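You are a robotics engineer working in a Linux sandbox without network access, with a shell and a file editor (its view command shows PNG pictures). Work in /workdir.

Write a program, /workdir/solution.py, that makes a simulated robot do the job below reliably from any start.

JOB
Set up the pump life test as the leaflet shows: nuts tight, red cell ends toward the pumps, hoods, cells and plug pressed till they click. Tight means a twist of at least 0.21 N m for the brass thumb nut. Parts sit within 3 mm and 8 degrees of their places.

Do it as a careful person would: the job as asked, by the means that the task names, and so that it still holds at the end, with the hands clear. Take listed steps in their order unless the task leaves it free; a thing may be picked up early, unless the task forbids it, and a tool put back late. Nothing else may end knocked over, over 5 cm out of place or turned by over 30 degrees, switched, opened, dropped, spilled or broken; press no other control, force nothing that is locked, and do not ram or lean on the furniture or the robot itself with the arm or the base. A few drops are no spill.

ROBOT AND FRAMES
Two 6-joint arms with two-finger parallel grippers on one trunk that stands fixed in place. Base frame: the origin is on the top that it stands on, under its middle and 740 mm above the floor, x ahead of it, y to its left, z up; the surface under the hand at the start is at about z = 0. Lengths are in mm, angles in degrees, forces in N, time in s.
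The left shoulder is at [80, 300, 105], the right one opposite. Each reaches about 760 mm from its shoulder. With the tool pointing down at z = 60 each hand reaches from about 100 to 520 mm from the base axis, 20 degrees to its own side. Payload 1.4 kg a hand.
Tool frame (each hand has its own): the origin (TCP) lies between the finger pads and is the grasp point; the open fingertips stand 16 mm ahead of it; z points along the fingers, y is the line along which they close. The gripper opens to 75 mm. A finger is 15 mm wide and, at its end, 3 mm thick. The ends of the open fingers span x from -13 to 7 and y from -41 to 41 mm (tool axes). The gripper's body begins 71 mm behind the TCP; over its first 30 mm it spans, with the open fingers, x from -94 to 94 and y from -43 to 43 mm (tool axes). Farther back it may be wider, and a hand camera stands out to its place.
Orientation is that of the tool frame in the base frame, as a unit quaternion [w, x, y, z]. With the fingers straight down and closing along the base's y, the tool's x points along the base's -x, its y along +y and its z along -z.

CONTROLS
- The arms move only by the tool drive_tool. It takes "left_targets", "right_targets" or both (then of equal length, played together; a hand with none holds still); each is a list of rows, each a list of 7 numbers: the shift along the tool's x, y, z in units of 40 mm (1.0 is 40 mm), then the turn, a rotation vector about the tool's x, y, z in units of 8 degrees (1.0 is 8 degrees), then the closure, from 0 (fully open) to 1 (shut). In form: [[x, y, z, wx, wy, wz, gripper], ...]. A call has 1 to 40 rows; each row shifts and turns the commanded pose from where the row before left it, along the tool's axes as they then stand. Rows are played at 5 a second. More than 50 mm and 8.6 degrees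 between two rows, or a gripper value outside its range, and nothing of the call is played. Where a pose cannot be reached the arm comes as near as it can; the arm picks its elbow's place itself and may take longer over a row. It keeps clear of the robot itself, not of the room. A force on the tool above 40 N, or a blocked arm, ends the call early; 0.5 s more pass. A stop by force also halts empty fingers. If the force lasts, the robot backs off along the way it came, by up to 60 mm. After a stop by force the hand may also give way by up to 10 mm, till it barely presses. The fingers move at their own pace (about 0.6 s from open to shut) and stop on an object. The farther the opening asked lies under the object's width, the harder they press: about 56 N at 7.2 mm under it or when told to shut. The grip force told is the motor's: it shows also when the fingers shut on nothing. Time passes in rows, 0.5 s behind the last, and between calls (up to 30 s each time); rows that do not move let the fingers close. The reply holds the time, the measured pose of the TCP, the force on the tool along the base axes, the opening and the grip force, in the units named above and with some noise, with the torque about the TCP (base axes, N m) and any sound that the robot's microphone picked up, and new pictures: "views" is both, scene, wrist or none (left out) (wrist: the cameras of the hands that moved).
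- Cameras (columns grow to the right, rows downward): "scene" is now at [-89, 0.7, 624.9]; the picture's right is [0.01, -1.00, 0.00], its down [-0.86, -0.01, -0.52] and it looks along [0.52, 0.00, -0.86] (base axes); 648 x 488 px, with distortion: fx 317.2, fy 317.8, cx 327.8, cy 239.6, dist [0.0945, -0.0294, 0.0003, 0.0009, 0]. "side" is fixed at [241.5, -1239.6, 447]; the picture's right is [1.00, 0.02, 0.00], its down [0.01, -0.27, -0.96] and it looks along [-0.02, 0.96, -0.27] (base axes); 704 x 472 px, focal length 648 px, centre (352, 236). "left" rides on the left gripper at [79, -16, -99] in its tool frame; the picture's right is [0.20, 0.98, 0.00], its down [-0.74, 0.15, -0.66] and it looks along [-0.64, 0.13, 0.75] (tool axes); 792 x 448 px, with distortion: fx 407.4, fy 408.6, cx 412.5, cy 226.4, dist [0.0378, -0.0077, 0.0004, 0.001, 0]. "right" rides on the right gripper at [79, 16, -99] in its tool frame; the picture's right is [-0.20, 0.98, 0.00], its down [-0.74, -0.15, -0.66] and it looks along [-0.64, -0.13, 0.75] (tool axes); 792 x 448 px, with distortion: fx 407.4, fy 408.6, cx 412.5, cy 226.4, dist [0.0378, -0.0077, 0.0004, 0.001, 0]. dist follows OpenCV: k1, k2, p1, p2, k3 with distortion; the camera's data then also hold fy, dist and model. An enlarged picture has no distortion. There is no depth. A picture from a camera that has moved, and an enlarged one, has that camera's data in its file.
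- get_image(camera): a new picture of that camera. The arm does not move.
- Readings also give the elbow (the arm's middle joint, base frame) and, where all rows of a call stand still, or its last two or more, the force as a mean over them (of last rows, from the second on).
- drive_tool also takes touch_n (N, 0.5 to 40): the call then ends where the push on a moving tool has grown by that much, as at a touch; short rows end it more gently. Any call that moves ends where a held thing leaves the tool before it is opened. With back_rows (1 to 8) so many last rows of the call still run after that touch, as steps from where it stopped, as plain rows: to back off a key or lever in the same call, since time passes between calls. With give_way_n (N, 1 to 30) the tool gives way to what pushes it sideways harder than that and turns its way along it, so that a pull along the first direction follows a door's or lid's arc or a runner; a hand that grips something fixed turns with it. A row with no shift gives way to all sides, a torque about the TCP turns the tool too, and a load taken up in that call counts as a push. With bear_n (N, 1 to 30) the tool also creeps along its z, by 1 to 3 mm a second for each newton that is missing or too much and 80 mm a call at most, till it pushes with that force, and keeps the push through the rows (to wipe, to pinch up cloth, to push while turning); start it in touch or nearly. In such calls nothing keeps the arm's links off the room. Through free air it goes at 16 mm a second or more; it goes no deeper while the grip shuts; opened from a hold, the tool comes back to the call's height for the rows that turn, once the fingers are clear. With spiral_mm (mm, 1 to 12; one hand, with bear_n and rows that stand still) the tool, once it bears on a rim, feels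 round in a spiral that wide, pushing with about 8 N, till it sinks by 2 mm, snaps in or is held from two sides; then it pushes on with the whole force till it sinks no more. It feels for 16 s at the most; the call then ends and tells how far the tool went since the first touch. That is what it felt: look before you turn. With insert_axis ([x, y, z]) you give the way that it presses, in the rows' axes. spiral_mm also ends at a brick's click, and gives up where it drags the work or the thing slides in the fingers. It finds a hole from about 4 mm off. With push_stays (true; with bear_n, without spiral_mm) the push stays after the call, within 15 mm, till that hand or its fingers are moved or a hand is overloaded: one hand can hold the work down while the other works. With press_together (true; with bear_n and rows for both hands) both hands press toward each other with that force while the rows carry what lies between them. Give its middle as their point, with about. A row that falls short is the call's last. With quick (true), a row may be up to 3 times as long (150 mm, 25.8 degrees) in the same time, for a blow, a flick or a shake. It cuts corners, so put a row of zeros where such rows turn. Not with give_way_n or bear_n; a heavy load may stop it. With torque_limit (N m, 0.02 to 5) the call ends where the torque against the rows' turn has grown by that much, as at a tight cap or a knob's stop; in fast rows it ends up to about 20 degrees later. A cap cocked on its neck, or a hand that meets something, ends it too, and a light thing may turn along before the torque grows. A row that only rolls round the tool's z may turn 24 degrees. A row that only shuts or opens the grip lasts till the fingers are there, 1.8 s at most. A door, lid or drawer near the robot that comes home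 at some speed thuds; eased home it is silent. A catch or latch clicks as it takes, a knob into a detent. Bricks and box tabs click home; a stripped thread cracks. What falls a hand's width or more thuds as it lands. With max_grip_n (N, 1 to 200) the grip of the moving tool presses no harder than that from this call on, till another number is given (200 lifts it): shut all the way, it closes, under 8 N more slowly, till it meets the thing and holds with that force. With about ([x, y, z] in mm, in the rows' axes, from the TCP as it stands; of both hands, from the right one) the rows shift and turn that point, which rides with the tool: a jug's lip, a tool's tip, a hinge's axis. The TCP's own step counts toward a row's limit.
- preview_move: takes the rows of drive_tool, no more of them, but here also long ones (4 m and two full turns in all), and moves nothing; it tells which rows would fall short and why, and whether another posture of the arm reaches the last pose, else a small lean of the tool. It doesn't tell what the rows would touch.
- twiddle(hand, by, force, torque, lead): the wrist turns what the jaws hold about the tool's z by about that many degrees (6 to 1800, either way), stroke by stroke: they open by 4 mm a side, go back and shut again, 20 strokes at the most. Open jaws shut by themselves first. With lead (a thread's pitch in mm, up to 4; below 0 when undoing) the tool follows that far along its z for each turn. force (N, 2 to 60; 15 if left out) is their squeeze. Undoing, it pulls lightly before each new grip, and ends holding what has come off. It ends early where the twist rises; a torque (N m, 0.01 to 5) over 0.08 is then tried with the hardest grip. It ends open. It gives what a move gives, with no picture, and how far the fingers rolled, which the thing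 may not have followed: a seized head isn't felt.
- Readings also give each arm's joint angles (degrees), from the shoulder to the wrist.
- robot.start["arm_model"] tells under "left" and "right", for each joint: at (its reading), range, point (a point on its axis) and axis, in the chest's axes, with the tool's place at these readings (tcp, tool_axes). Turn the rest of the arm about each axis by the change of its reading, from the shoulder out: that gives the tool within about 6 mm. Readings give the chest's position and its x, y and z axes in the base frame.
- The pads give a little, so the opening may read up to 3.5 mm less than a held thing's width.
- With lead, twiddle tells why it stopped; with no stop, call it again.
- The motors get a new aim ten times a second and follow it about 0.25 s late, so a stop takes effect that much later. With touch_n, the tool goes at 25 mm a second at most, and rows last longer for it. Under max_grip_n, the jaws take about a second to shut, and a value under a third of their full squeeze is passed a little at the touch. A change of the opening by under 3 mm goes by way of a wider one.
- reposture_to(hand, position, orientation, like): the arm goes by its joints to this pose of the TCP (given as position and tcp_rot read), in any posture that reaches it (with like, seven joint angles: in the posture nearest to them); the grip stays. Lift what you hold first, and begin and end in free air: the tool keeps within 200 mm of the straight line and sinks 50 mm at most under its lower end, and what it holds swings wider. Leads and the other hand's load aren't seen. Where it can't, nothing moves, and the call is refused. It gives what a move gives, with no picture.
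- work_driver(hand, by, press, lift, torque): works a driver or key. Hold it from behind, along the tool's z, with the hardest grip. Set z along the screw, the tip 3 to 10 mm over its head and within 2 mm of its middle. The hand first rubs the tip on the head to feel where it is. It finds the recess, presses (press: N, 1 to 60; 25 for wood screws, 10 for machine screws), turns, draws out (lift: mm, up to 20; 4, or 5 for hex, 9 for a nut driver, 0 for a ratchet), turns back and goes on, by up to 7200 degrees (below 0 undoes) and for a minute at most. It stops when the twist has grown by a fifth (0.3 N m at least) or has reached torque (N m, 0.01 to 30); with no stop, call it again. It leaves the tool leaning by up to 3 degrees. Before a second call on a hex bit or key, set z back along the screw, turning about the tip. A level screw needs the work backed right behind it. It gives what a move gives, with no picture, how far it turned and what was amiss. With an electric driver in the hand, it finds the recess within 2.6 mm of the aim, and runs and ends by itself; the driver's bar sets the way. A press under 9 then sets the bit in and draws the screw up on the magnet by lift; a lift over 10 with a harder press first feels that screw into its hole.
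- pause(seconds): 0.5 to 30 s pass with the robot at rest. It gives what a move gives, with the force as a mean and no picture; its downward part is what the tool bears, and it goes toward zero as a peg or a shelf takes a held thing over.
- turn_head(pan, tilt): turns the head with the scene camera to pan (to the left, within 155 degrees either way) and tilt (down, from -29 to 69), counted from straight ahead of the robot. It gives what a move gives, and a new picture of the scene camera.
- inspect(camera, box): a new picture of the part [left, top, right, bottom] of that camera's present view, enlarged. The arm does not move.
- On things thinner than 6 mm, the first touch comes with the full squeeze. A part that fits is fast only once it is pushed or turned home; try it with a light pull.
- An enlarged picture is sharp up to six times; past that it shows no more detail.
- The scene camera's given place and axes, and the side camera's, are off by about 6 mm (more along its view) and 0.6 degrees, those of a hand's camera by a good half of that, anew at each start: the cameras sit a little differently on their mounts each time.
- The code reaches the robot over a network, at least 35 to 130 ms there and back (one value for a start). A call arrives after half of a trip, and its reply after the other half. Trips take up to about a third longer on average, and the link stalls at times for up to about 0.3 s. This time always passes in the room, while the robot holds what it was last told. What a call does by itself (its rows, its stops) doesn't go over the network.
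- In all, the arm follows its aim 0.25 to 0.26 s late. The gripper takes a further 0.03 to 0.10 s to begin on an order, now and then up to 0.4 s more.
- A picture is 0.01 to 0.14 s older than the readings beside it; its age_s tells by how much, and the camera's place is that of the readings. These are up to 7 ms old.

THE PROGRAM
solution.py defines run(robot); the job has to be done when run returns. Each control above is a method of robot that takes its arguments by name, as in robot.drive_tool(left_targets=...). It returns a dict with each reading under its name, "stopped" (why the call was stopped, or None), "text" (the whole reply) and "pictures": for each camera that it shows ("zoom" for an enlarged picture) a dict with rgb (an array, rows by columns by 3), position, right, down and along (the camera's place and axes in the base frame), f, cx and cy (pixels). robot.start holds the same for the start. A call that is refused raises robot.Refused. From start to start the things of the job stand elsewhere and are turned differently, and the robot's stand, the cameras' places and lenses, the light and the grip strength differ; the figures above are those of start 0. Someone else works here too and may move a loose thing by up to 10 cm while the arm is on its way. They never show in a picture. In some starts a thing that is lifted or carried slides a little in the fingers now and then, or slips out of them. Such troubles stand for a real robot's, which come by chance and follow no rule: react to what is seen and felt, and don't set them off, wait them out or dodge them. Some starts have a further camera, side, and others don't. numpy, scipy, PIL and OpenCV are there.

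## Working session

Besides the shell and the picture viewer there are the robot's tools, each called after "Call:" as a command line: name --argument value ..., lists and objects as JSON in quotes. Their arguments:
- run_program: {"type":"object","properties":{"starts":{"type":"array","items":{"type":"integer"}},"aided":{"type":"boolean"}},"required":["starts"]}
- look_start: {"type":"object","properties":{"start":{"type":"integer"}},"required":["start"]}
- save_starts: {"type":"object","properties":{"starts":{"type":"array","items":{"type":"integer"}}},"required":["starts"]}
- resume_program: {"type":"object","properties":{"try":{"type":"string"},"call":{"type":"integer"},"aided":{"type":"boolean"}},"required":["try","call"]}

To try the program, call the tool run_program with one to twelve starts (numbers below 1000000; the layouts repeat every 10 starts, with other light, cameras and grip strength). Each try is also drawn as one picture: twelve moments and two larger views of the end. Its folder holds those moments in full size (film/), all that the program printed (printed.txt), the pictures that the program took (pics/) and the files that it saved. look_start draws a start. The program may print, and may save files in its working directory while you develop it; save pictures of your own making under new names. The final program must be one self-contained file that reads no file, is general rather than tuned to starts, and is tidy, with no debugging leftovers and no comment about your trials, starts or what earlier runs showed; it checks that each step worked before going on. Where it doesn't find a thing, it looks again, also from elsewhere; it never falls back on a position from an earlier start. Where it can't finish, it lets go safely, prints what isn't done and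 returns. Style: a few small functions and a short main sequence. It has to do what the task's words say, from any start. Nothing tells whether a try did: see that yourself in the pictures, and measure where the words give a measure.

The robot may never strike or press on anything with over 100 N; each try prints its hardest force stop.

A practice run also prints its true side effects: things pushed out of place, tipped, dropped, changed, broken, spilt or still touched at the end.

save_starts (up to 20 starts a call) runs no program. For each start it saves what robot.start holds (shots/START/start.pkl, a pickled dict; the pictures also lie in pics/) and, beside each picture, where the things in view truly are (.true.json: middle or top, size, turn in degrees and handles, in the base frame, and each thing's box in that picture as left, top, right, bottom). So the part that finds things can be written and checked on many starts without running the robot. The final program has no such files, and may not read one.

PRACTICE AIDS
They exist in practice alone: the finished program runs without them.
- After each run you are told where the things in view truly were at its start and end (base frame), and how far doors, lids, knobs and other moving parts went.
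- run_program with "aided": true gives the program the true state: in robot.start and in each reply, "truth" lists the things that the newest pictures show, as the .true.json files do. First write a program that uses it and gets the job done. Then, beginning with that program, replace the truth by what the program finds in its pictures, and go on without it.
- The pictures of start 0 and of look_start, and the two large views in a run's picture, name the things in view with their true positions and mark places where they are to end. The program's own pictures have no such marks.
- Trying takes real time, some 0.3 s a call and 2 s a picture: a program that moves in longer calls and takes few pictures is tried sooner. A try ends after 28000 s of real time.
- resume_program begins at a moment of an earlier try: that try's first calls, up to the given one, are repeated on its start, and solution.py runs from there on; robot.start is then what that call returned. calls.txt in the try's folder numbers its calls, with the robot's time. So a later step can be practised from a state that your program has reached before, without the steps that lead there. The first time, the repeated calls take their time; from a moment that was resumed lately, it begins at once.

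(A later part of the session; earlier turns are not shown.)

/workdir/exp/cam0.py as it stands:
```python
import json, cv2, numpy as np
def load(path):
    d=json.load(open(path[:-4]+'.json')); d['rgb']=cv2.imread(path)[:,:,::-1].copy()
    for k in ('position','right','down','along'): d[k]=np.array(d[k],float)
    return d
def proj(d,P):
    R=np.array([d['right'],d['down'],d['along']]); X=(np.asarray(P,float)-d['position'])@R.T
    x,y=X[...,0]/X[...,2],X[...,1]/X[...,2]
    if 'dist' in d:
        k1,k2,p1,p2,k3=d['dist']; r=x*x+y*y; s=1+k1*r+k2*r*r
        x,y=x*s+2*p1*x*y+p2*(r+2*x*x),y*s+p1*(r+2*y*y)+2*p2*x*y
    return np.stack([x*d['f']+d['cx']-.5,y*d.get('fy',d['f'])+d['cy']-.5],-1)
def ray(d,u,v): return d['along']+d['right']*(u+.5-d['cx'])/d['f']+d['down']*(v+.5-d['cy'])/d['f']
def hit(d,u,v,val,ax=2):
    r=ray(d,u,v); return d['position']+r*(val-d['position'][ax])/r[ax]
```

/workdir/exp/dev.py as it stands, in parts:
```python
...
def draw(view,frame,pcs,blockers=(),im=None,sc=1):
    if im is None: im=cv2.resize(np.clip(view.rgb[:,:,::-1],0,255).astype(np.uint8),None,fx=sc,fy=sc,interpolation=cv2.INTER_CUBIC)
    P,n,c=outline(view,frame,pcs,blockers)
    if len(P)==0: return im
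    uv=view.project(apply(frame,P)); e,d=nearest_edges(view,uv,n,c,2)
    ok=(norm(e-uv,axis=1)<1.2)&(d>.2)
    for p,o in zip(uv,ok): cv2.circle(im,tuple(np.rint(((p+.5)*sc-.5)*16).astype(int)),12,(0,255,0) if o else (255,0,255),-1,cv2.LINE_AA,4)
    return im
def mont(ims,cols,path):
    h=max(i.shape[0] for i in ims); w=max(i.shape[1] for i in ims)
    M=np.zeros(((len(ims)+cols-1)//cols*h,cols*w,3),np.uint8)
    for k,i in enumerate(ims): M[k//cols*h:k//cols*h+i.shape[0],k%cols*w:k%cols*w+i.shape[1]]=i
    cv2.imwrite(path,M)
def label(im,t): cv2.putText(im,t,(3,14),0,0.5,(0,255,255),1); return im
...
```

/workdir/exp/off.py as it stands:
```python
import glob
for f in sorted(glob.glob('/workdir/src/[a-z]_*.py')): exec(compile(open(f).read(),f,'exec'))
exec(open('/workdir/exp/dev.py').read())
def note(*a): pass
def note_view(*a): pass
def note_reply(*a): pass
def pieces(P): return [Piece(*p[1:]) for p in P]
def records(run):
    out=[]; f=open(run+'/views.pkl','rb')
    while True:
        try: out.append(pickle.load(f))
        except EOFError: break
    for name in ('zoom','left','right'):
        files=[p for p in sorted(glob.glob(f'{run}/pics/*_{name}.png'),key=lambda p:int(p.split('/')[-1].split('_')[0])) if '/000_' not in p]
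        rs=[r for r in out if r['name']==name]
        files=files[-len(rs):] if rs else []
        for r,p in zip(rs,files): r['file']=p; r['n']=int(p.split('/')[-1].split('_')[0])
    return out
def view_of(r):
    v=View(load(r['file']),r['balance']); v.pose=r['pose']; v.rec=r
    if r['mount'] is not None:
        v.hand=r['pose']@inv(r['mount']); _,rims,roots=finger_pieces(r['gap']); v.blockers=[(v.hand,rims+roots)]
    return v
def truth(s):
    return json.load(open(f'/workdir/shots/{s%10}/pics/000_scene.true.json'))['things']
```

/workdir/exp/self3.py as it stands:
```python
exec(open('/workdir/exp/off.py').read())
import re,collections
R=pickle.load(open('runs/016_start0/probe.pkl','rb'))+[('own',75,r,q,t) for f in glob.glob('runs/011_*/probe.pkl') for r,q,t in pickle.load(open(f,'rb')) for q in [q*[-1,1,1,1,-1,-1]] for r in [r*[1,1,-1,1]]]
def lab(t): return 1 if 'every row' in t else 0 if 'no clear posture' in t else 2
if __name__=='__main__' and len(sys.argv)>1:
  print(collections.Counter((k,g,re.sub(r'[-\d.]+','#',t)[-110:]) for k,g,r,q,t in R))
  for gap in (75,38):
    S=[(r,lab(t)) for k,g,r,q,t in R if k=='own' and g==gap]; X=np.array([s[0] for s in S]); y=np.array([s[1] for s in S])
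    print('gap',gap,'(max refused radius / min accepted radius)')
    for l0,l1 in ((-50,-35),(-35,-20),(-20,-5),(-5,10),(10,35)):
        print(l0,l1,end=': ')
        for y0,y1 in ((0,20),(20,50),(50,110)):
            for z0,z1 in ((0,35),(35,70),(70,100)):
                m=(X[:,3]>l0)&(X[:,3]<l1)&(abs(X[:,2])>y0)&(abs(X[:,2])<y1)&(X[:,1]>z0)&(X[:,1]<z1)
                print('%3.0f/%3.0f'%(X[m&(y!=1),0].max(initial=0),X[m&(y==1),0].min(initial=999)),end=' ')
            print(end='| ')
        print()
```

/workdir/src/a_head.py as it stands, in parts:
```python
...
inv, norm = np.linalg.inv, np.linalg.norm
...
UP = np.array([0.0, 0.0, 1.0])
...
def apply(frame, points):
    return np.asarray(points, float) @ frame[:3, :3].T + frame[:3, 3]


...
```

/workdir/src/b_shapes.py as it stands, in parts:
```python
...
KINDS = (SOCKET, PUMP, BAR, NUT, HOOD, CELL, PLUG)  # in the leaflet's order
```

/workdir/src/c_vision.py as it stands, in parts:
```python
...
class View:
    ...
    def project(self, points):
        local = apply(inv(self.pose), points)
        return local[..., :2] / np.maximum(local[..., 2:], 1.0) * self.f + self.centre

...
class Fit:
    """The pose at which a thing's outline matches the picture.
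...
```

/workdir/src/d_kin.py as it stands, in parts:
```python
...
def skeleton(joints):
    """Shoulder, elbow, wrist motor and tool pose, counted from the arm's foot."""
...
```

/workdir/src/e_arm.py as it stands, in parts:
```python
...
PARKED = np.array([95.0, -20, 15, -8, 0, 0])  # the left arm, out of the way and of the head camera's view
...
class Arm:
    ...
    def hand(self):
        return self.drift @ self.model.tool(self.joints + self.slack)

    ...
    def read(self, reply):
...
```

```bash
cd /workdir && cat > exp/self4.py <<'E'
exec(open('/workdir/exp/self3.py').read())
from scipy.optimize import minimize
R=[x for x in R if 'its end' not in x[4] and 'another posture' not in x[4]]
R+=[('own',75,None,np.array(q),'no clear posture') for q in ([-2.04,-28.17,53.18,-24.67,0.02,41.01],[-19,-28.79,56.51,-26.06,-0.21,32.02],[50.29,-2.1,47.27,-15.78,-7.45,17.68],[47.28,-1.2,46.51,-15.58,-6.6,16.01],[-19.25,-38.64,56.41,-24.52,5.92,34.42])]
R+=[('other',75,None,np.array([-81.84,25.5,-5.84,-42.58,-2.25,1.72]),'no clear posture')]
ok=np.array([lab(x[4])==1 for x in R]); gap=np.array([x[1] for x in R],float); other=np.array([x[0]=='other' for x in R])
SK=[skeleton(x[3]) for x in R]; sh=np.array([s[0] for s in SK]); el=np.array([s[1] for s in SK]); T=np.array([s[3] for s in SK])
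o=(np.array(skeleton(PARKED)[:2])+[0,600,0])*[1,-1,1]
foot=np.where(other[:,None],[0,-600.,0],0); sh=np.where(other[:,None],o[0],sh); el=np.where(other[:,None],o[1],el)
def seg(P,a,b):
    d=(b-a)[:,None]; v=P-a[:,None]; t=np.clip((v*d).sum(2)/(d*d).sum(2),0,1); return norm(v-t[...,None]*d,axis=2)
NF=4
p0=np.r_[np.array([(0,1.5,12,51),(-10,5,-25,54),(-45,7,-35,56),(-82,12,-54,62),(70,-17,-130,75),(-44,0,-200,88),(-10,40,-72,59),(-10,-40,-72,59),(-60,0,-85,60)],float).ravel(),[0,60,10, 0,0,8, 0,0,90]]
def marg(p,full=False):
    B=p[:-9].reshape(-1,4); c=p[-9:]
    F=B[None,:NF,:3]+np.array([0,.5,0])*gap[:,None,None]; loc=np.concatenate([F,F*[1,-1,1],np.broadcast_to(B[NF:,:3],(len(gap),len(B)-NF,3))],1)
    r=np.r_[B[:NF,3],B[:NF,3],B[NF:,3]]; P=np.einsum('nij,nkj->nki',T[:,:3,:3],loc)+T[:,None,:3,3]
    D=np.stack([seg(P,sh,el),seg(P,foot+UP*c[0],foot+UP*c[1])-c[2],seg(P,foot+[c[3],-c[8],c[4]],foot+[c[3],c[8],c[4]])+c[5]+20],1)-r-(other*c[6])[:,None,None]
    D=D.reshape(len(gap),-1)
    return D if full else -np.log(np.exp(-D/1.0).sum(1))*1.0
def loss(p,w):
    m=marg(p); return (np.logaddexp(0,-np.where(ok,m,-m)/w)*np.where(ok,1,2)).sum()+((p-p0)**2).sum()/600
p=p0
for w in (6,3,1.5):
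    p=minimize(loss,p,args=(w,),method='L-BFGS-B',options=dict(maxiter=120,maxfun=1e6)).x; m=marg(p,1).min(1)
    print(w,'missed refusals',np.sort(m[~ok])[-8:].round(1),'lost oks',(m[ok]<0).sum(),np.sort(m[ok])[:6].round(1))
print(p[:-9].reshape(-1,4).round(0),p[-9:].round(0)); D=marg(p,1); nb=D.shape[1]//3
print(sorted(collections.Counter((int(k//nb),int(k%nb)) for k in D[~ok].argmin(1)).items())); print('other missed',np.sort(m[~ok&other])[-8:].round(0))
pickle.dump(p,open('tmp/self.pkl','wb'))
E
time python3 exp/self4.py
```

```text
6 missed refusals [ 7.4 10.4 10.9 11.1 12.8 13.8 14.8 31.6] lost oks 93 [-24.4 -19.3 -17.2 -13.6 -13.2 -11.9]
3 missed refusals [ 9.4 10.7 11.1 11.3 13.3 13.8 15.1 32.1] lost oks 82 [-24.5 -19.5 -17.7 -14.1 -13.3  -9.2]
1.5 missed refusals [10.  10.5 11.  11.1 13.  13.7 14.9 32.1] lost oks 75 [-24.6 -19.5 -17.6 -14.1 -13.4  -9.1]
[[   1.    2.    4.   54.]
 [  -6.    8.  -63.   68.]
 [ -36.   -1.  -50.   71.]
 [ -84.    4.  -83.   67.]
 [  79.  -18. -137.   70.]
 [ -43.    5. -179.  121.]
 [ -10.   38.  -73.   57.]
 [ -10.  -39.  -72.   58.]
 [ -60.    0.  -85.   60.]] [ -0.  60. -12.   2.  44. -10.   2.   0.  83.]
[((0, 0), 14), ((0, 1), 79), ((0, 2), 9), ((0, 3), 2), ((0, 4), 4), ((0, 5), 51), ((0, 6), 9), ((0, 7), 15), ((0, 8), 93), ((0, 9), 121), ((2, 0), 12), ((2, 1), 9), ((2, 2), 15), ((2, 3), 10), ((2, 4), 42), ((2, 5), 23), ((2, 6), 34), ((2, 7), 2)]
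other missed [ 5. 11. 11. 11. 13. 14. 15. 32.]
real	2m49.427s
user	3m6.439s
sys	0m17.702s
```

```bash
cd /workdir && cat > tools/stats.py <<'E'
import sys,glob,re,collections,numpy as np
np.set_printoptions(precision=2,suppress=True,linewidth=220)
S=collections.defaultdict(list)
num=lambda s:[float(x) for x in re.findall(r'-?\d+\.?\d*',s)]
for d in sum([sorted(glob.glob(f'runs/{a}*')) for a in sys.argv[1:]],[]):
    for l in open(d+'/log.txt'):
        m=re.match(r'\[\d+ \d+s \d+r\] (SEATED|DIP|PRESSED|gripped|refind) (\w+) (.*)',l)
        if m: S[m[1],m[2]].append(num(m[3].replace('True','1').replace('False','0')))
for k in 'socket pump bar nut hood cell plug'.split():
    if not S['DIP',k]: continue
    a,d,p,g,r=(np.array(S[w,k]) for w in ('SEATED','DIP','PRESSED','gripped','refind'))
    print(k,'n',len(a),'dips by attempt',np.bincount(d[:,0].astype(int)),'press fails',(p[:,0]==0).sum(),'force',dict(collections.Counter(p[:,1].astype(int).tolist())),'gap',np.percentile(g[:,0],[0,50,100]),'refind',np.sort(r[:,0])[:6])
    if len(a): print('    seated support',np.percentile(a[:,0],[0,10,50]),'xy max',abs(a[:,1:3]).max(0),'z',np.percentile(a[:,3],[0,50,100]),'pressed z',np.percentile(p[p[:,0]>0,4],[0,50,100]))
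E
cat > tools/fails.sh <<'E'
for d in /workdir/runs/$1*; do echo "== ${d##*start} $(grep ALLDONE $d/log.txt)"; grep -E -A${2:-0} "FAILED|GIVEUP|CRASH" $d/log.txt | grep -v '^--' | sed -e "s/'fit_all', //; s/'carry_out', //; s/, approached as far as the arm can//; s/; the commanded pose is now the measured one//; s/'//g" | cut -c1-200 | awk '!/withdraw the/ || c++<2'; done
E
python3 tools/stats.py 015; grep -B2 "no free way" runs/015_start20[01]/log.txt | grep MOVE | cut -c1-200; grep "SEATED pump" runs/015_start201/log.txt
```

```text
socket n 11 dips by attempt [11  2  1  1  1  1] press fails 0 force {5: 12} gap [32.3 32.9 33. ] refind [0.12 0.61 0.63 0.63 0.69 0.69]
    seated support [0.54 0.55 0.57] xy max [0.88 1.67] z [-1.32 -0.28  2.12] pressed z [-0.89  0.24  0.76]
pump n 12 dips by attempt [12] press fails 0 force {5: 12} gap [23.2  23.55 23.8 ] refind [0.8  0.83 0.83 0.86 0.88 0.88]
    seated support [0.07 0.78 0.84] xy max [1.42 0.66] z [-0.23  0.42  3.32] pressed z [-3.75 -0.26  0.73]
bar n 3 dips by attempt [3 1 1 1] press fails 0 force {5: 3} gap [41.6 41.6 41.7] refind [0.94 0.94 0.95]
    seated support [0.94 0.94 0.94] xy max [0.03 0.27] z [-0.01  0.03  0.16] pressed z [0.7  0.88 0.94]
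nut n 3 dips by attempt [5 3 2] press fails 1 force {5: 7, 13: 1} gap [26.5 26.8 27. ] refind [0.88 0.92 0.92 0.93 0.94 0.94]
    seated support [0.47 0.47 0.47] xy max [0.36 0.62] z [-0.77 -0.67 -0.02] pressed z [-1.57 -0.66  0.07]
hood n 12 dips by attempt [13  3  2  2  2  2  2  2  2  2] press fails 0 force {5: 13} gap [27.6 27.9 28.1] refind [0.04 0.65 0.66 0.68 0.68 0.68]
    seated support [0.46 0.61 0.77] xy max [0.5  0.48] z [-0.41 -0.13  0.48] pressed z [-5.06 -0.84  0.37]
cell n 12 dips by attempt [12  2] press fails 0 force {13: 10, 9: 2, 5: 6} gap [13.1 13.2 13.2] refind [0.64 0.67 0.68 0.68 0.72 0.72]
    seated support [0.72 0.73 0.77] xy max [0.77 0.15] z [0.44 0.68 0.93] pressed z [-2.15 -0.37  2.34]
plug n 3 dips by attempt [3] press fails 0 force {13: 3} gap [21.  21.  21.1] refind [0.98 1.   1.  ]
    seated support [0.97 0.97 0.98] xy max [0.52 0.58] z [0.03 0.12 1.03] pressed z [-1.09 -0.81  0.9 ]
runs/015_start200/log.txt-[477 881s 902r] MOVE nut left False 10.38 [ 138.02 -250.98    0.  ] [150.   0.   0.] lean 38.0
runs/015_start201/log.txt-[139 218s 220r] MOVE socket left False 6.25 [136.07 321.75   0.  ] [120. 135.   0.] lean -30.0
[187 324s 337r] SEATED pump 0.85 [-0.22  0.2   0.37  0.    0.   -0.  ]
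[206 355s 366r] SEATED pump 0.87 [-0.41  0.08  0.14  0.    0.    0.  ]
[232 403s 402r] SEATED pump 0.88 [-0.2   0.14  0.3   0.    0.   -0.  ]
[253 438s 430r] SEATED pump 0.07 [ 0.12  0.02  0.85  0.    0.   -0.  ]
```

```bash
cd /workdir && f=$(grep -l "DIP socket 5" runs/015*/log.txt); echo $f; grep -E "MOVE|gripped|drift|hold|DIP|SEATED|PRESSED" $f | grep -B14 -A3 "DIP socket 5" | sed 's/array//g; s/  */ /g' | cut -c1-190; echo; grep -E "MOVE|gripped|drift|hold|DIP|SEATED|PRESSED" runs/015_start201/log.txt | grep -B24 "DIP hood 9" | head -25| sed 's/array//g; s/  */ /g' | cut -c1-190; grep -B12 -A3 "PRESSED nut False" runs/015*/log.txt | grep -v settle | cut -c26-170
```

```text
runs/015_start205/log.txt
[69 103s 101r] gripped socket 32.5 36.3 [-1.37 0.01 -0.45 -0.04 0.3 0.07]
[73 111s 111r] drift 0.75 285.61 [ 0.44 0.99 0.9 0.27 -0.17 -0.12]
[73 111s 111r] hold socket (0.55, 56, ([-0.52, 0.05, -0.31, -0.01, -0.19, 0.01])) (0.72, 73, ([-1.19, 0.12, 0.36, 0.01, -2.52, -0.01]))
[76 114s 114r] drift 0.75 291.48 [-0.11 -0.09 0.1 0.11 -0.09 -0.05]
[76 114s 114r] hold socket (0.72, 73, ([ 0. , 0.01, 0. , -0. , 0.01, 0. ])) (0.72, 73, ([-0.01, 0.01, 0.03, -0. , -0. , -0. ]))
[80 122s 120r] DIP socket 0 1.58 [-0.23 0.26 4.42 0.21 -0.15 -0.12]
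[87 134s 132r] DIP socket 1 0.64 [0.09 0.58 5.36 0.07 0. 0.07]
[92 138s 138r] drift 0.72 279.87 [ 0.2 0.68 0.12 0.3 -0.1 -0.19]
[92 138s 138r] hold socket (0.71, 72, ([-0.02, -0.02, 0.01, 0. , -0.02, -0. ])) (0.71, 72, ([-0.05, -0.01, 0.04, 0.01, -0.03, -0.01]))
[95 144s 143r] DIP socket 2 1.11 [-0.6 -0.52 4.89 0.31 -0. -0.18]
[100 151s 151r] DIP socket 3 1.04 [ 0.68 1.27 4.96 0.21 -0.05 0.05]
[105 156s 157r] drift 0.73 286.68 [ 0.12 0.79 0.18 0.33 -0.17 -0.17]
[105 156s 157r] hold socket (0.72, 73, ([-0.02, 0.01, 0.01, -0. , -0.01, 0. ])) (0.72, 73, ([-0.06, 0.01, 0.06, -0. , -0.03, 0. ]))
[108 162s 163r] DIP socket 4 1.08 [-1.08 0.4 4.92 0.26 0.36 0.04]
[115 174s 174r] DIP socket 5 4.48 [ 0.27 0.76 1.52 0.92 0.51 -0.01]
[116 175s 176r] PRESSED socket True 5 [ 0.34 1.31 0.21 0.52 -0.03 0.1 ]
[121 180s 181r] drift 0.68 323.08 [ 0.1 -0.35 0.79 0.14 -0.06 -0.06]
[121 180s 181r] SEATED socket 0.55 [-0.02 0.06 -0.28 -0. -0. -0. ]

[451 819s 871r] hold nut (0.45, 27, ([ 0.07, -0.14, 0.04, -0. , 0.01, -0. ])) (0.54, 32, ([-0.59, -0.38, 1.16, -0.01, 1.29, 0. ]))
[454 825s 877r] DIP nut 0 3.14 [ 0.38 0.25 14.86 -0.52 0.36 -0.19]
[456 828s 881r] PRESSED nut True 5 [ 0.3 1.2 0.07 0.57 -0.26 0.13]
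[541 1002s 1073r] MOVE hood left True 1.34 [ 143.91 -131.01 0. ] [297.82 111.18 87. ] lean 22.0
[549 1021s 1087r] gripped hood 27.9 36.3 [ 0.42 -0.8 0.16 0.07 -0.08 0.13]
[553 1028s 1096r] drift 0.67 493.14 [ 1.09 1.09 -0.14 -0.17 0.13 -0.11]
[553 1028s 1096r] hold hood (0.32, 31, ([ 0.18, -0.01, -0.14, -0.04, 0.7 , 0.03])) (0.49, 49, ([ 1.9 , -0.02, -3.21, -0.13, 0.41, 0.16]))
[557 1036s 1105r] DIP hood 0 0.21 [-0.12 0.06 4.79 0.43 0.16 0.08]
[562 1044s 1115r] DIP hood 1 0.83 [-0.41 0.1 4.17 0.57 0.07 -0.35]
[567 1050s 1124r] drift 0.67 484.33 [ 1.03 0.47 -0.2 -0.13 0.1 -0.21]
[567 1050s 1124r] hold hood (0.51, 52, ([-0. , 0.02, 0.03, -0.05, -0. , 0.05])) (0.51, 51, ([-0.05, 0.07, 0.17, -0.08, 0.09, 0.08]))
[569 1054s 1128r] DIP hood 2 -0.13 [-0.38 -1.1 5.13 0.08 0.13 -0.19]
[573 1059s 1135r] DIP hood 3 0.26 [ 0.46 0.24 4.74 0.39 0.24 -0.21]
[578 1066s 1145r] drift 0.68 479.68 [ 1.21 1.14 -0.13 -0.19 0.17 -0.09]
[578 1066s 1145r] hold hood (0.5, 50, ([-0.03, 0. , 0.02, -0.02, -0.03, 0.03])) (0.45, 49, ([-0.11, 0.06, 0.36, -0.04, 0.2 , 0.04]))
[580 1070s 1150r] DIP hood 4 0.5 [-1.01 -0.04 4.5 -0.01 0.32 0.04]
[584 1075s 1158r] DIP hood 5 -0.69 [ 0.36 -1.06 5.69 0.03 0.13 -0.17]
[589 1080s 1166r] drift 0.69 497.66 [ 0.99 1.23 -0.05 -0.18 0.12 -0.09]
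[589 1080s 1166r] hold hood (0.53, 53, ([ 0.02, 0.05, 0.01, -0.03, 0.05, 0.04])) (0.52, 52, ([-0.01, 0.08, 0.14, -0.04, 0.16, 0.05]))
[591 1084s 1171r] DIP hood 6 0.72 [-0.31 0.82 4.28 0.04 0.38 0.06]
[596 1091s 1183r] DIP hood 7 -0.67 [-0.57 -1.41 5.67 -0.07 0.35 0.12]
[601 1096s 1190r] drift 0.68 500.1 [ 0.8 0.68 -0.12 -0.13 0.16 -0.23]
[601 1096s 1191r] hold hood (0.54, 54, ([ 0.04, 0.01, -0.04, -0.02, 0.02, 0.03])) (0.55, 56, ([ 0.14, -0.01, -0.35, -0.04, -0.16, 0.07]))
[604 1102s 1198r] DIP hood 8 -0.36 [1.19 0.43 5.36 0.22 0.54 0.15]
[609 1109s 1209r] DIP hood 9 4.29 [-1.25 1.19 0.71 0.82 0.8 0.06]
-[331 581s 579r] hold nut (0.48, 30, array([-0.16,  0.08, -0.02, -0.  ,  0.06, -0.  ])) (0.51, 30, array([ 0.03,  0.13, -0.11, -0.01,  2.46,  0. 
-[331 581s 579r] line up [-2.09  0.51  3.13  0.49 -0.32  0.15]
-[332 584s 581r]   swing [-27.79   8.58   3.2  -12.76   1.83  12.02] off [-0.11  0.38 -0.03  0.    0.11  0.11] F [ 2.1 -1.8  0. ]
-[333 585s 583r] DIP nut 0 2.84 [-0.27 -0.48 15.16  0.55  0.92 -0.12]
-[334 587s 585r] glide [-0.03  0.65 -7.65] miss [ 0.63  0.33 -7.55  0.53  1.08  0.12]
-[335 588s 586r] push 5 [-0.42 -0.45  7.51 -0.56 -1.13 -0.12] [ 0.3 -1.9  7.8] clicks 0
-[336 589s 588r] push 9 [-0.18 -0.58  7.02 -0.56 -1.13 -0.12] [-1.6  0.8 10.1] clicks 0
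-[337 591s 589r]    force [ 1.2  0.  16.9]
-[337 591s 589r] push 13 [-0.1  -0.63  6.72 -0.56 -1.13 -0.1 ] [ 1.2  0.  16.9] clicks 0
-[338 592s 590r] push 4 [-0.49 -0.42  6.94 -0.51 -1.05 -0.1 ] [ 1.6 -0.1  9.2] clicks 0
:[338 592s 590r] PRESSED nut False 13 [-0.15 -0.59  6.94 -0.51 -1.05 -0.1 ]
-[340 593s 592r] glide [ 0.6   0.49 11.46] miss [ 2.5  -0.51 -0.18 -0.1  -0.1  -0.04]
-[341 595s 594r]   swing [-27.76   8.58   3.18 -12.79   1.85  12.02] off [-0.11  0.03  0.21  0.    0.02  0.09] F [-0.6  0.2 -0.6]
```

```bash
cd /workdir && cat exp/dev.py | head -40; python3 - <<'E'
import glob,re,collections,numpy as np
np.set_printoptions(precision=2,suppress=True,linewidth=200)
num=lambda s:[float(x) for x in re.findall(r'-?\d+\.?\d*',s)]
for d in sorted(glob.glob('runs/015*')):
    first=False; out=collections.defaultdict(str)
    for l in open(d+'/log.txt'):
        if '] gripped' in l: first=True
        m=re.search(r'\[(\d+) .*\] hold (\w+) (.*)',l)
        if m and first:
            v=num(m[3]); first=False; k=m[2]; out[k]+=' | #%s %.2f(%.1f,%.1f) %.2f(%.1f,%.1f,%.0f°)'%(m[1],v[0],v[2],v[3],v[8],v[10],v[12],v[14])
        m=re.search(r'\] DIP (\w+) (\d) ',l)
        if m: out[m[1]]+='*'
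    for k in out: print(k,out[k])
E
```

```text
import sys, glob, pickle, json
sys.path.insert(0,'/workdir/exp')
from cam0 import load
np.set_printoptions(precision=2, suppress=True, linewidth=200)
def draw(view,frame,pcs,blockers=(),im=None,sc=1):
    if im is None: im=cv2.resize(np.clip(view.rgb[:,:,::-1],0,255).astype(np.uint8),None,fx=sc,fy=sc,interpolation=cv2.INTER_CUBIC)
    P,n,c=outline(view,frame,pcs,blockers)
    if len(P)==0: return im
    uv=view.project(apply(frame,P)); e,d=nearest_edges(view,uv,n,c,2)
    ok=(norm(e-uv,axis=1)<1.2)&(d>.2)
    for p,o in zip(uv,ok): cv2.circle(im,tuple(np.rint(((p+.5)*sc-.5)*16).astype(int)),12,(0,255,0) if o else (255,0,255),-1,cv2.LINE_AA,4)
    return im
def mont(ims,cols,path):
    h=max(i.shape[0] for i in ims); w=max(i.shape[1] for i in ims)
    M=np.zeros(((len(ims)+cols-1)//cols*h,cols*w,3),np.uint8)
    for k,i in enumerate(ims): M[k//cols*h:k//cols*h+i.shape[0],k%cols*w:k%cols*w+i.shape[1]]=i
    cv2.imwrite(path,M)
def label(im,t): cv2.putText(im,t,(3,14),0,0.5,(0,255,255),1); return im
def bundle(items,build,G,rounds=4,fixed=(),spread=(20,20,20,4,4,4),verbose=True):
    """items: list of [view,pose,blockers,(spread)]. Refines G by Schur complement."""
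    G=dict(G); keys=[k for k in G if k not in fixed]
    for rd in range(rounds):
        spec=build(G); pcs=pieces(spec)
        dv=[np.stack([(np.array(build({**G,k:G[k]+.01})[i][1])-spec[i][1])*100 for k in keys],-1) for i in range(len(spec))]
        H=np.eye(len(keys))*0.3; b=np.zeros(len(keys)); stats={}
        for it in items:
            v,T,bl=it[:3]; sp=it[3] if len(it)>3 else spread
            fit=Fit(v,T,pcs,sp,0,bl); it[1]=T=fit.pose
            Js=[];ms=[];ws=[]
            for i,pc in enumerate(pcs):
                P,n,c=outline(v,T,[pc],[(T,pcs),*bl])
                if len(P)==0: continue
                uv=v.project(apply(T,P)); e,d=nearest_edges(v,uv,n,c,4 if rd<rounds-2 else 2.5); m=((uv-e)*n).sum(1)
                h=cv2.convexHull(v.project(apply(T,pc.points)).astype(np.float32),returnPoints=False)[:,0]; h2=np.roll(h,-1)
                A,B=pc.points[h],pc.points[h2]; t=np.clip(((P[:,None]-A)*(B-A)).sum(-1)/(((B-A)**2).sum(-1)+1e-12),0,1)
                k=norm(A+t[...,None]*(B-A)-P[:,None],axis=-1).argmin(1); t=t[np.arange(len(P)),k][:,None,None]
                dP=dv[i][h[k]]*(1-t)+dv[i][h2[k]]*t
                g=np.stack([((v.project(apply(T,P+s))-uv)*n).sum(1)*100 for s in np.eye(3)*.01],1)
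                Jp=np.stack([((v.project(apply(nudged(T,s),P))-uv)*n).sum(1)*100 for s in np.eye(6)*.01],1)
                Js.append(np.c_[Jp,np.einsum('nc,nck->nk',g,dP)]); ms.append(m); ws.append(d/(1+(m/(2.0 if rd<rounds-2 else 1))**2)**2)
socket  | #73 0.58(-0.2,0.1) 0.73(-1.0,0.5,-3°)** | #103 0.56(-0.0,0.1) 0.68(-0.8,0.7,-2°)* | #129 0.54(-0.4,-0.1) 0.69(-1.2,0.6,-2°)* | #168 0.68(-0.8,-0.0) 0.70(-0.7,-1.1,-1°) | #188 0.51(-1.1,-0.2) 0.72(-1.4,-1.0,-3°)*
pump  | #214 0.90(-0.1,0.1) 0.90(0.3,-0.5,1°)* | #238 0.91(-0.1,0.2) 0.91(0.3,-0.3,0°)* | #262 0.86(-0.2,0.3) 0.85(-0.1,0.3,1°)* | #287 0.91(-0.7,0.2) 0.92(-0.4,-0.4,1°)*
bar  | #307 0.78(0.0,0.0) 0.78(0.0,0.2,-0°)*
nut  | #333 1.00(-1.5,-0.3) 0.99(-1.2,-0.7,0°) | #352 0.39(-0.3,0.1) 0.38(-0.3,0.1,1°)***
hood  | #515 0.52(-0.5,-0.2) 0.76(0.5,-2.7,1°)* | #543 0.39(-1.1,-0.0) 0.60(-0.3,-2.0,1°)* | #563 0.39(-1.7,-0.1) 0.57(-0.8,-2.6,0°)* | #584 0.40(-1.1,-0.1) 0.52(-0.2,-2.3,0°)*
cell  | #606 0.94(-1.2,-0.1) 0.92(-0.4,-1.5,1°)* | #632 0.91(-0.9,-0.0) 0.91(-0.2,-1.3,1°)* | #655 0.43(-0.5,0.1) 0.47(-4.2,5.2,-1°) | #672 0.90(0.1,-0.0) 0.92(0.9,-1.3,0°)* | #697 0.43(-1.0,0.2) 0.42(-4.7,5.0,-0°) | #715 0.94(-0.2,0.1) 0.94(0.9,-1.9,0°)*
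plug  | #742 0.96(-1.2,-0.1) 0.96(-1.2,-0.3,-1°)*
socket  | #84 0.59(-0.4,0.0) 0.76(-1.2,1.2,-1°)* | #106 0.57(-0.3,-0.0) 0.69(-1.3,1.0,-3°)* | #128 0.58(-0.2,-0.1) 0.79(-0.9,0.3,-3°)*
pump  | #177 0.92(-0.6,0.1) 0.92(-0.6,1.0,1°)* | #197 0.88(-0.3,0.2) 0.88(-0.1,-0.5,0°)* | #218 0.88(-0.2,0.2) 0.89(-0.3,1.8,2°)* | #243 0.86(-0.6,0.1) 0.86(-0.8,1.9,2°)*
bar  | #263 0.78(0.2,-0.0) 0.78(0.2,0.0,0°)****
nut  | #310 0.86(-0.2,-0.4) 0.97(-0.2,0.4,2°) | #331 0.48(-0.2,0.1) 0.51(0.0,-0.1,2°)** | #451 0.45(0.1,-0.1) 0.54(-0.6,1.2,1°)*
hood  | #553 0.32(0.2,-0.0) 0.49(1.9,-3.2,0°)********** | #627 0.81(0.7,-0.5) 0.86(1.2,-1.1,1°)* | #645 0.45(0.1,-0.3) 0.50(0.8,-1.6,0°)** | #669 0.59(0.1,-0.4) 0.72(2.4,-4.2,0°)********** | #763 0.34(0.8,-0.2) 0.44(2.0,-3.2,-1°)*
cell  | #782 0.89(-0.1,-0.3) 0.90(1.2,-2.2,1°)* | #809 0.89(0.1,-0.3) 0.90(1.1,-1.7,1°)* | #835 0.43(0.1,-0.2) 0.61(3.2,-4.0,1°) | #856 0.92(0.3,0.1) 0.94(1.2,-1.3,0°)* | #879 0.48(0.1,-0.1) 0.69(3.4,-4.2,1°) | #900 0.93(0.5,0.3) 0.95(1.7,-1.6,0°)*
plug  | #925 0.90(-0.6,-0.4) 0.93(-0.5,-0.5,-1°)*
socket  | #73 0.55(-0.5,0.1) 0.72(-1.2,0.4,-3°)****** | #132 0.58(-0.3,0.2) 0.72(-0.9,0.4,-3°)* | #156 0.48(-0.4,0.2) 0.61(-0.8,-0.2,-3°)* | #185 0.53(-0.4,0.1) 0.65(0.3,-1.7,-1°)*
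pump  | #204 0.94(-0.4,0.0) 0.94(-0.2,-0.1,0°)* | #229 0.94(-0.4,0.3) 0.92(-0.2,0.3,1°)* | #254 0.94(-0.6,0.0) 0.93(-0.6,0.7,1°)* | #276 0.95(-0.5,0.1) 0.95(-0.6,1.2,1°)*
bar  | #297 0.84(-0.3,-0.0) 0.84(-0.3,0.4,0°)*
nut  | #322 0.55(-0.1,0.3) 0.60(0.5,-0.6,2°)* | #419 0.40(0.1,-0.1) 0.51(-0.0,0.4,4°)***
hood  | #521 0.72(0.1,-0.1) 0.75(0.7,-1.6,1°)* | #552 0.67(-0.1,0.2) 0.74(0.6,-1.8,1°)* | #573 0.57(0.2,-0.2) 0.57(0.5,-1.1,0°)* | #592 0.54(-0.7,-0.3) 0.74(-1.2,1.1,1°)*
cell  | #613 0.90(-0.0,-0.1) 0.90(0.8,-1.3,1°)* | #639 0.92(-0.1,-0.0) 0.92(0.4,-0.9,0°)** | #669 0.38(0.3,0.1) 0.53(2.6,-3.4,0°) | #689 0.93(-0.1,0.2) 0.95(1.0,-1.7,0°)* | #714 0.41(0.0,0.1) 0.57(2.7,-3.5,1°) | #731 0.91(-0.5,0.2) 0.92(0.5,-1.7,1°)**
plug  | #758 0.74(-0.2,-0.2) 0.74(-0.2,-0.1,0°)*
```

```bash
cd /workdir && cat > exp/hold1.py <<'E'
exec(open('/workdir/exp/off.py').read())
K={k.name:k for k in KINDS}; ims=[]
for a in sys.argv[1:]:
    run,call=a.split(':'); r=[r for r in records('runs/'+run) if r['call']==int(call)][0]; v=view_of(r); k=K[r['load']]
    axes=np.kron(np.eye(2),v.hand[:3,:3])*[0.7,0.5,0.3,0.2,0.5,0.3]; f=Fit(v,v.hand@r['hold'],k.pieces,axes@axes.T,5)
    c=v.project(apply(f.pose,k.bulk.mean(0))); im=draw(v,f.pose,k.pieces,sc=2)
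    ims.append(label(cv2.getRectSubPix(im,(420,420),tuple(c*2)),'%s %.2f'%(a[-7:],f.support)))
mont(ims,3,'tmp/a.png')
E
python3 exp/hold1.py 015_start205:73 015_start201:553 015_start201:669 015_start200:543 015_start205:419 015_start205:669
```

```text
(no output)
```

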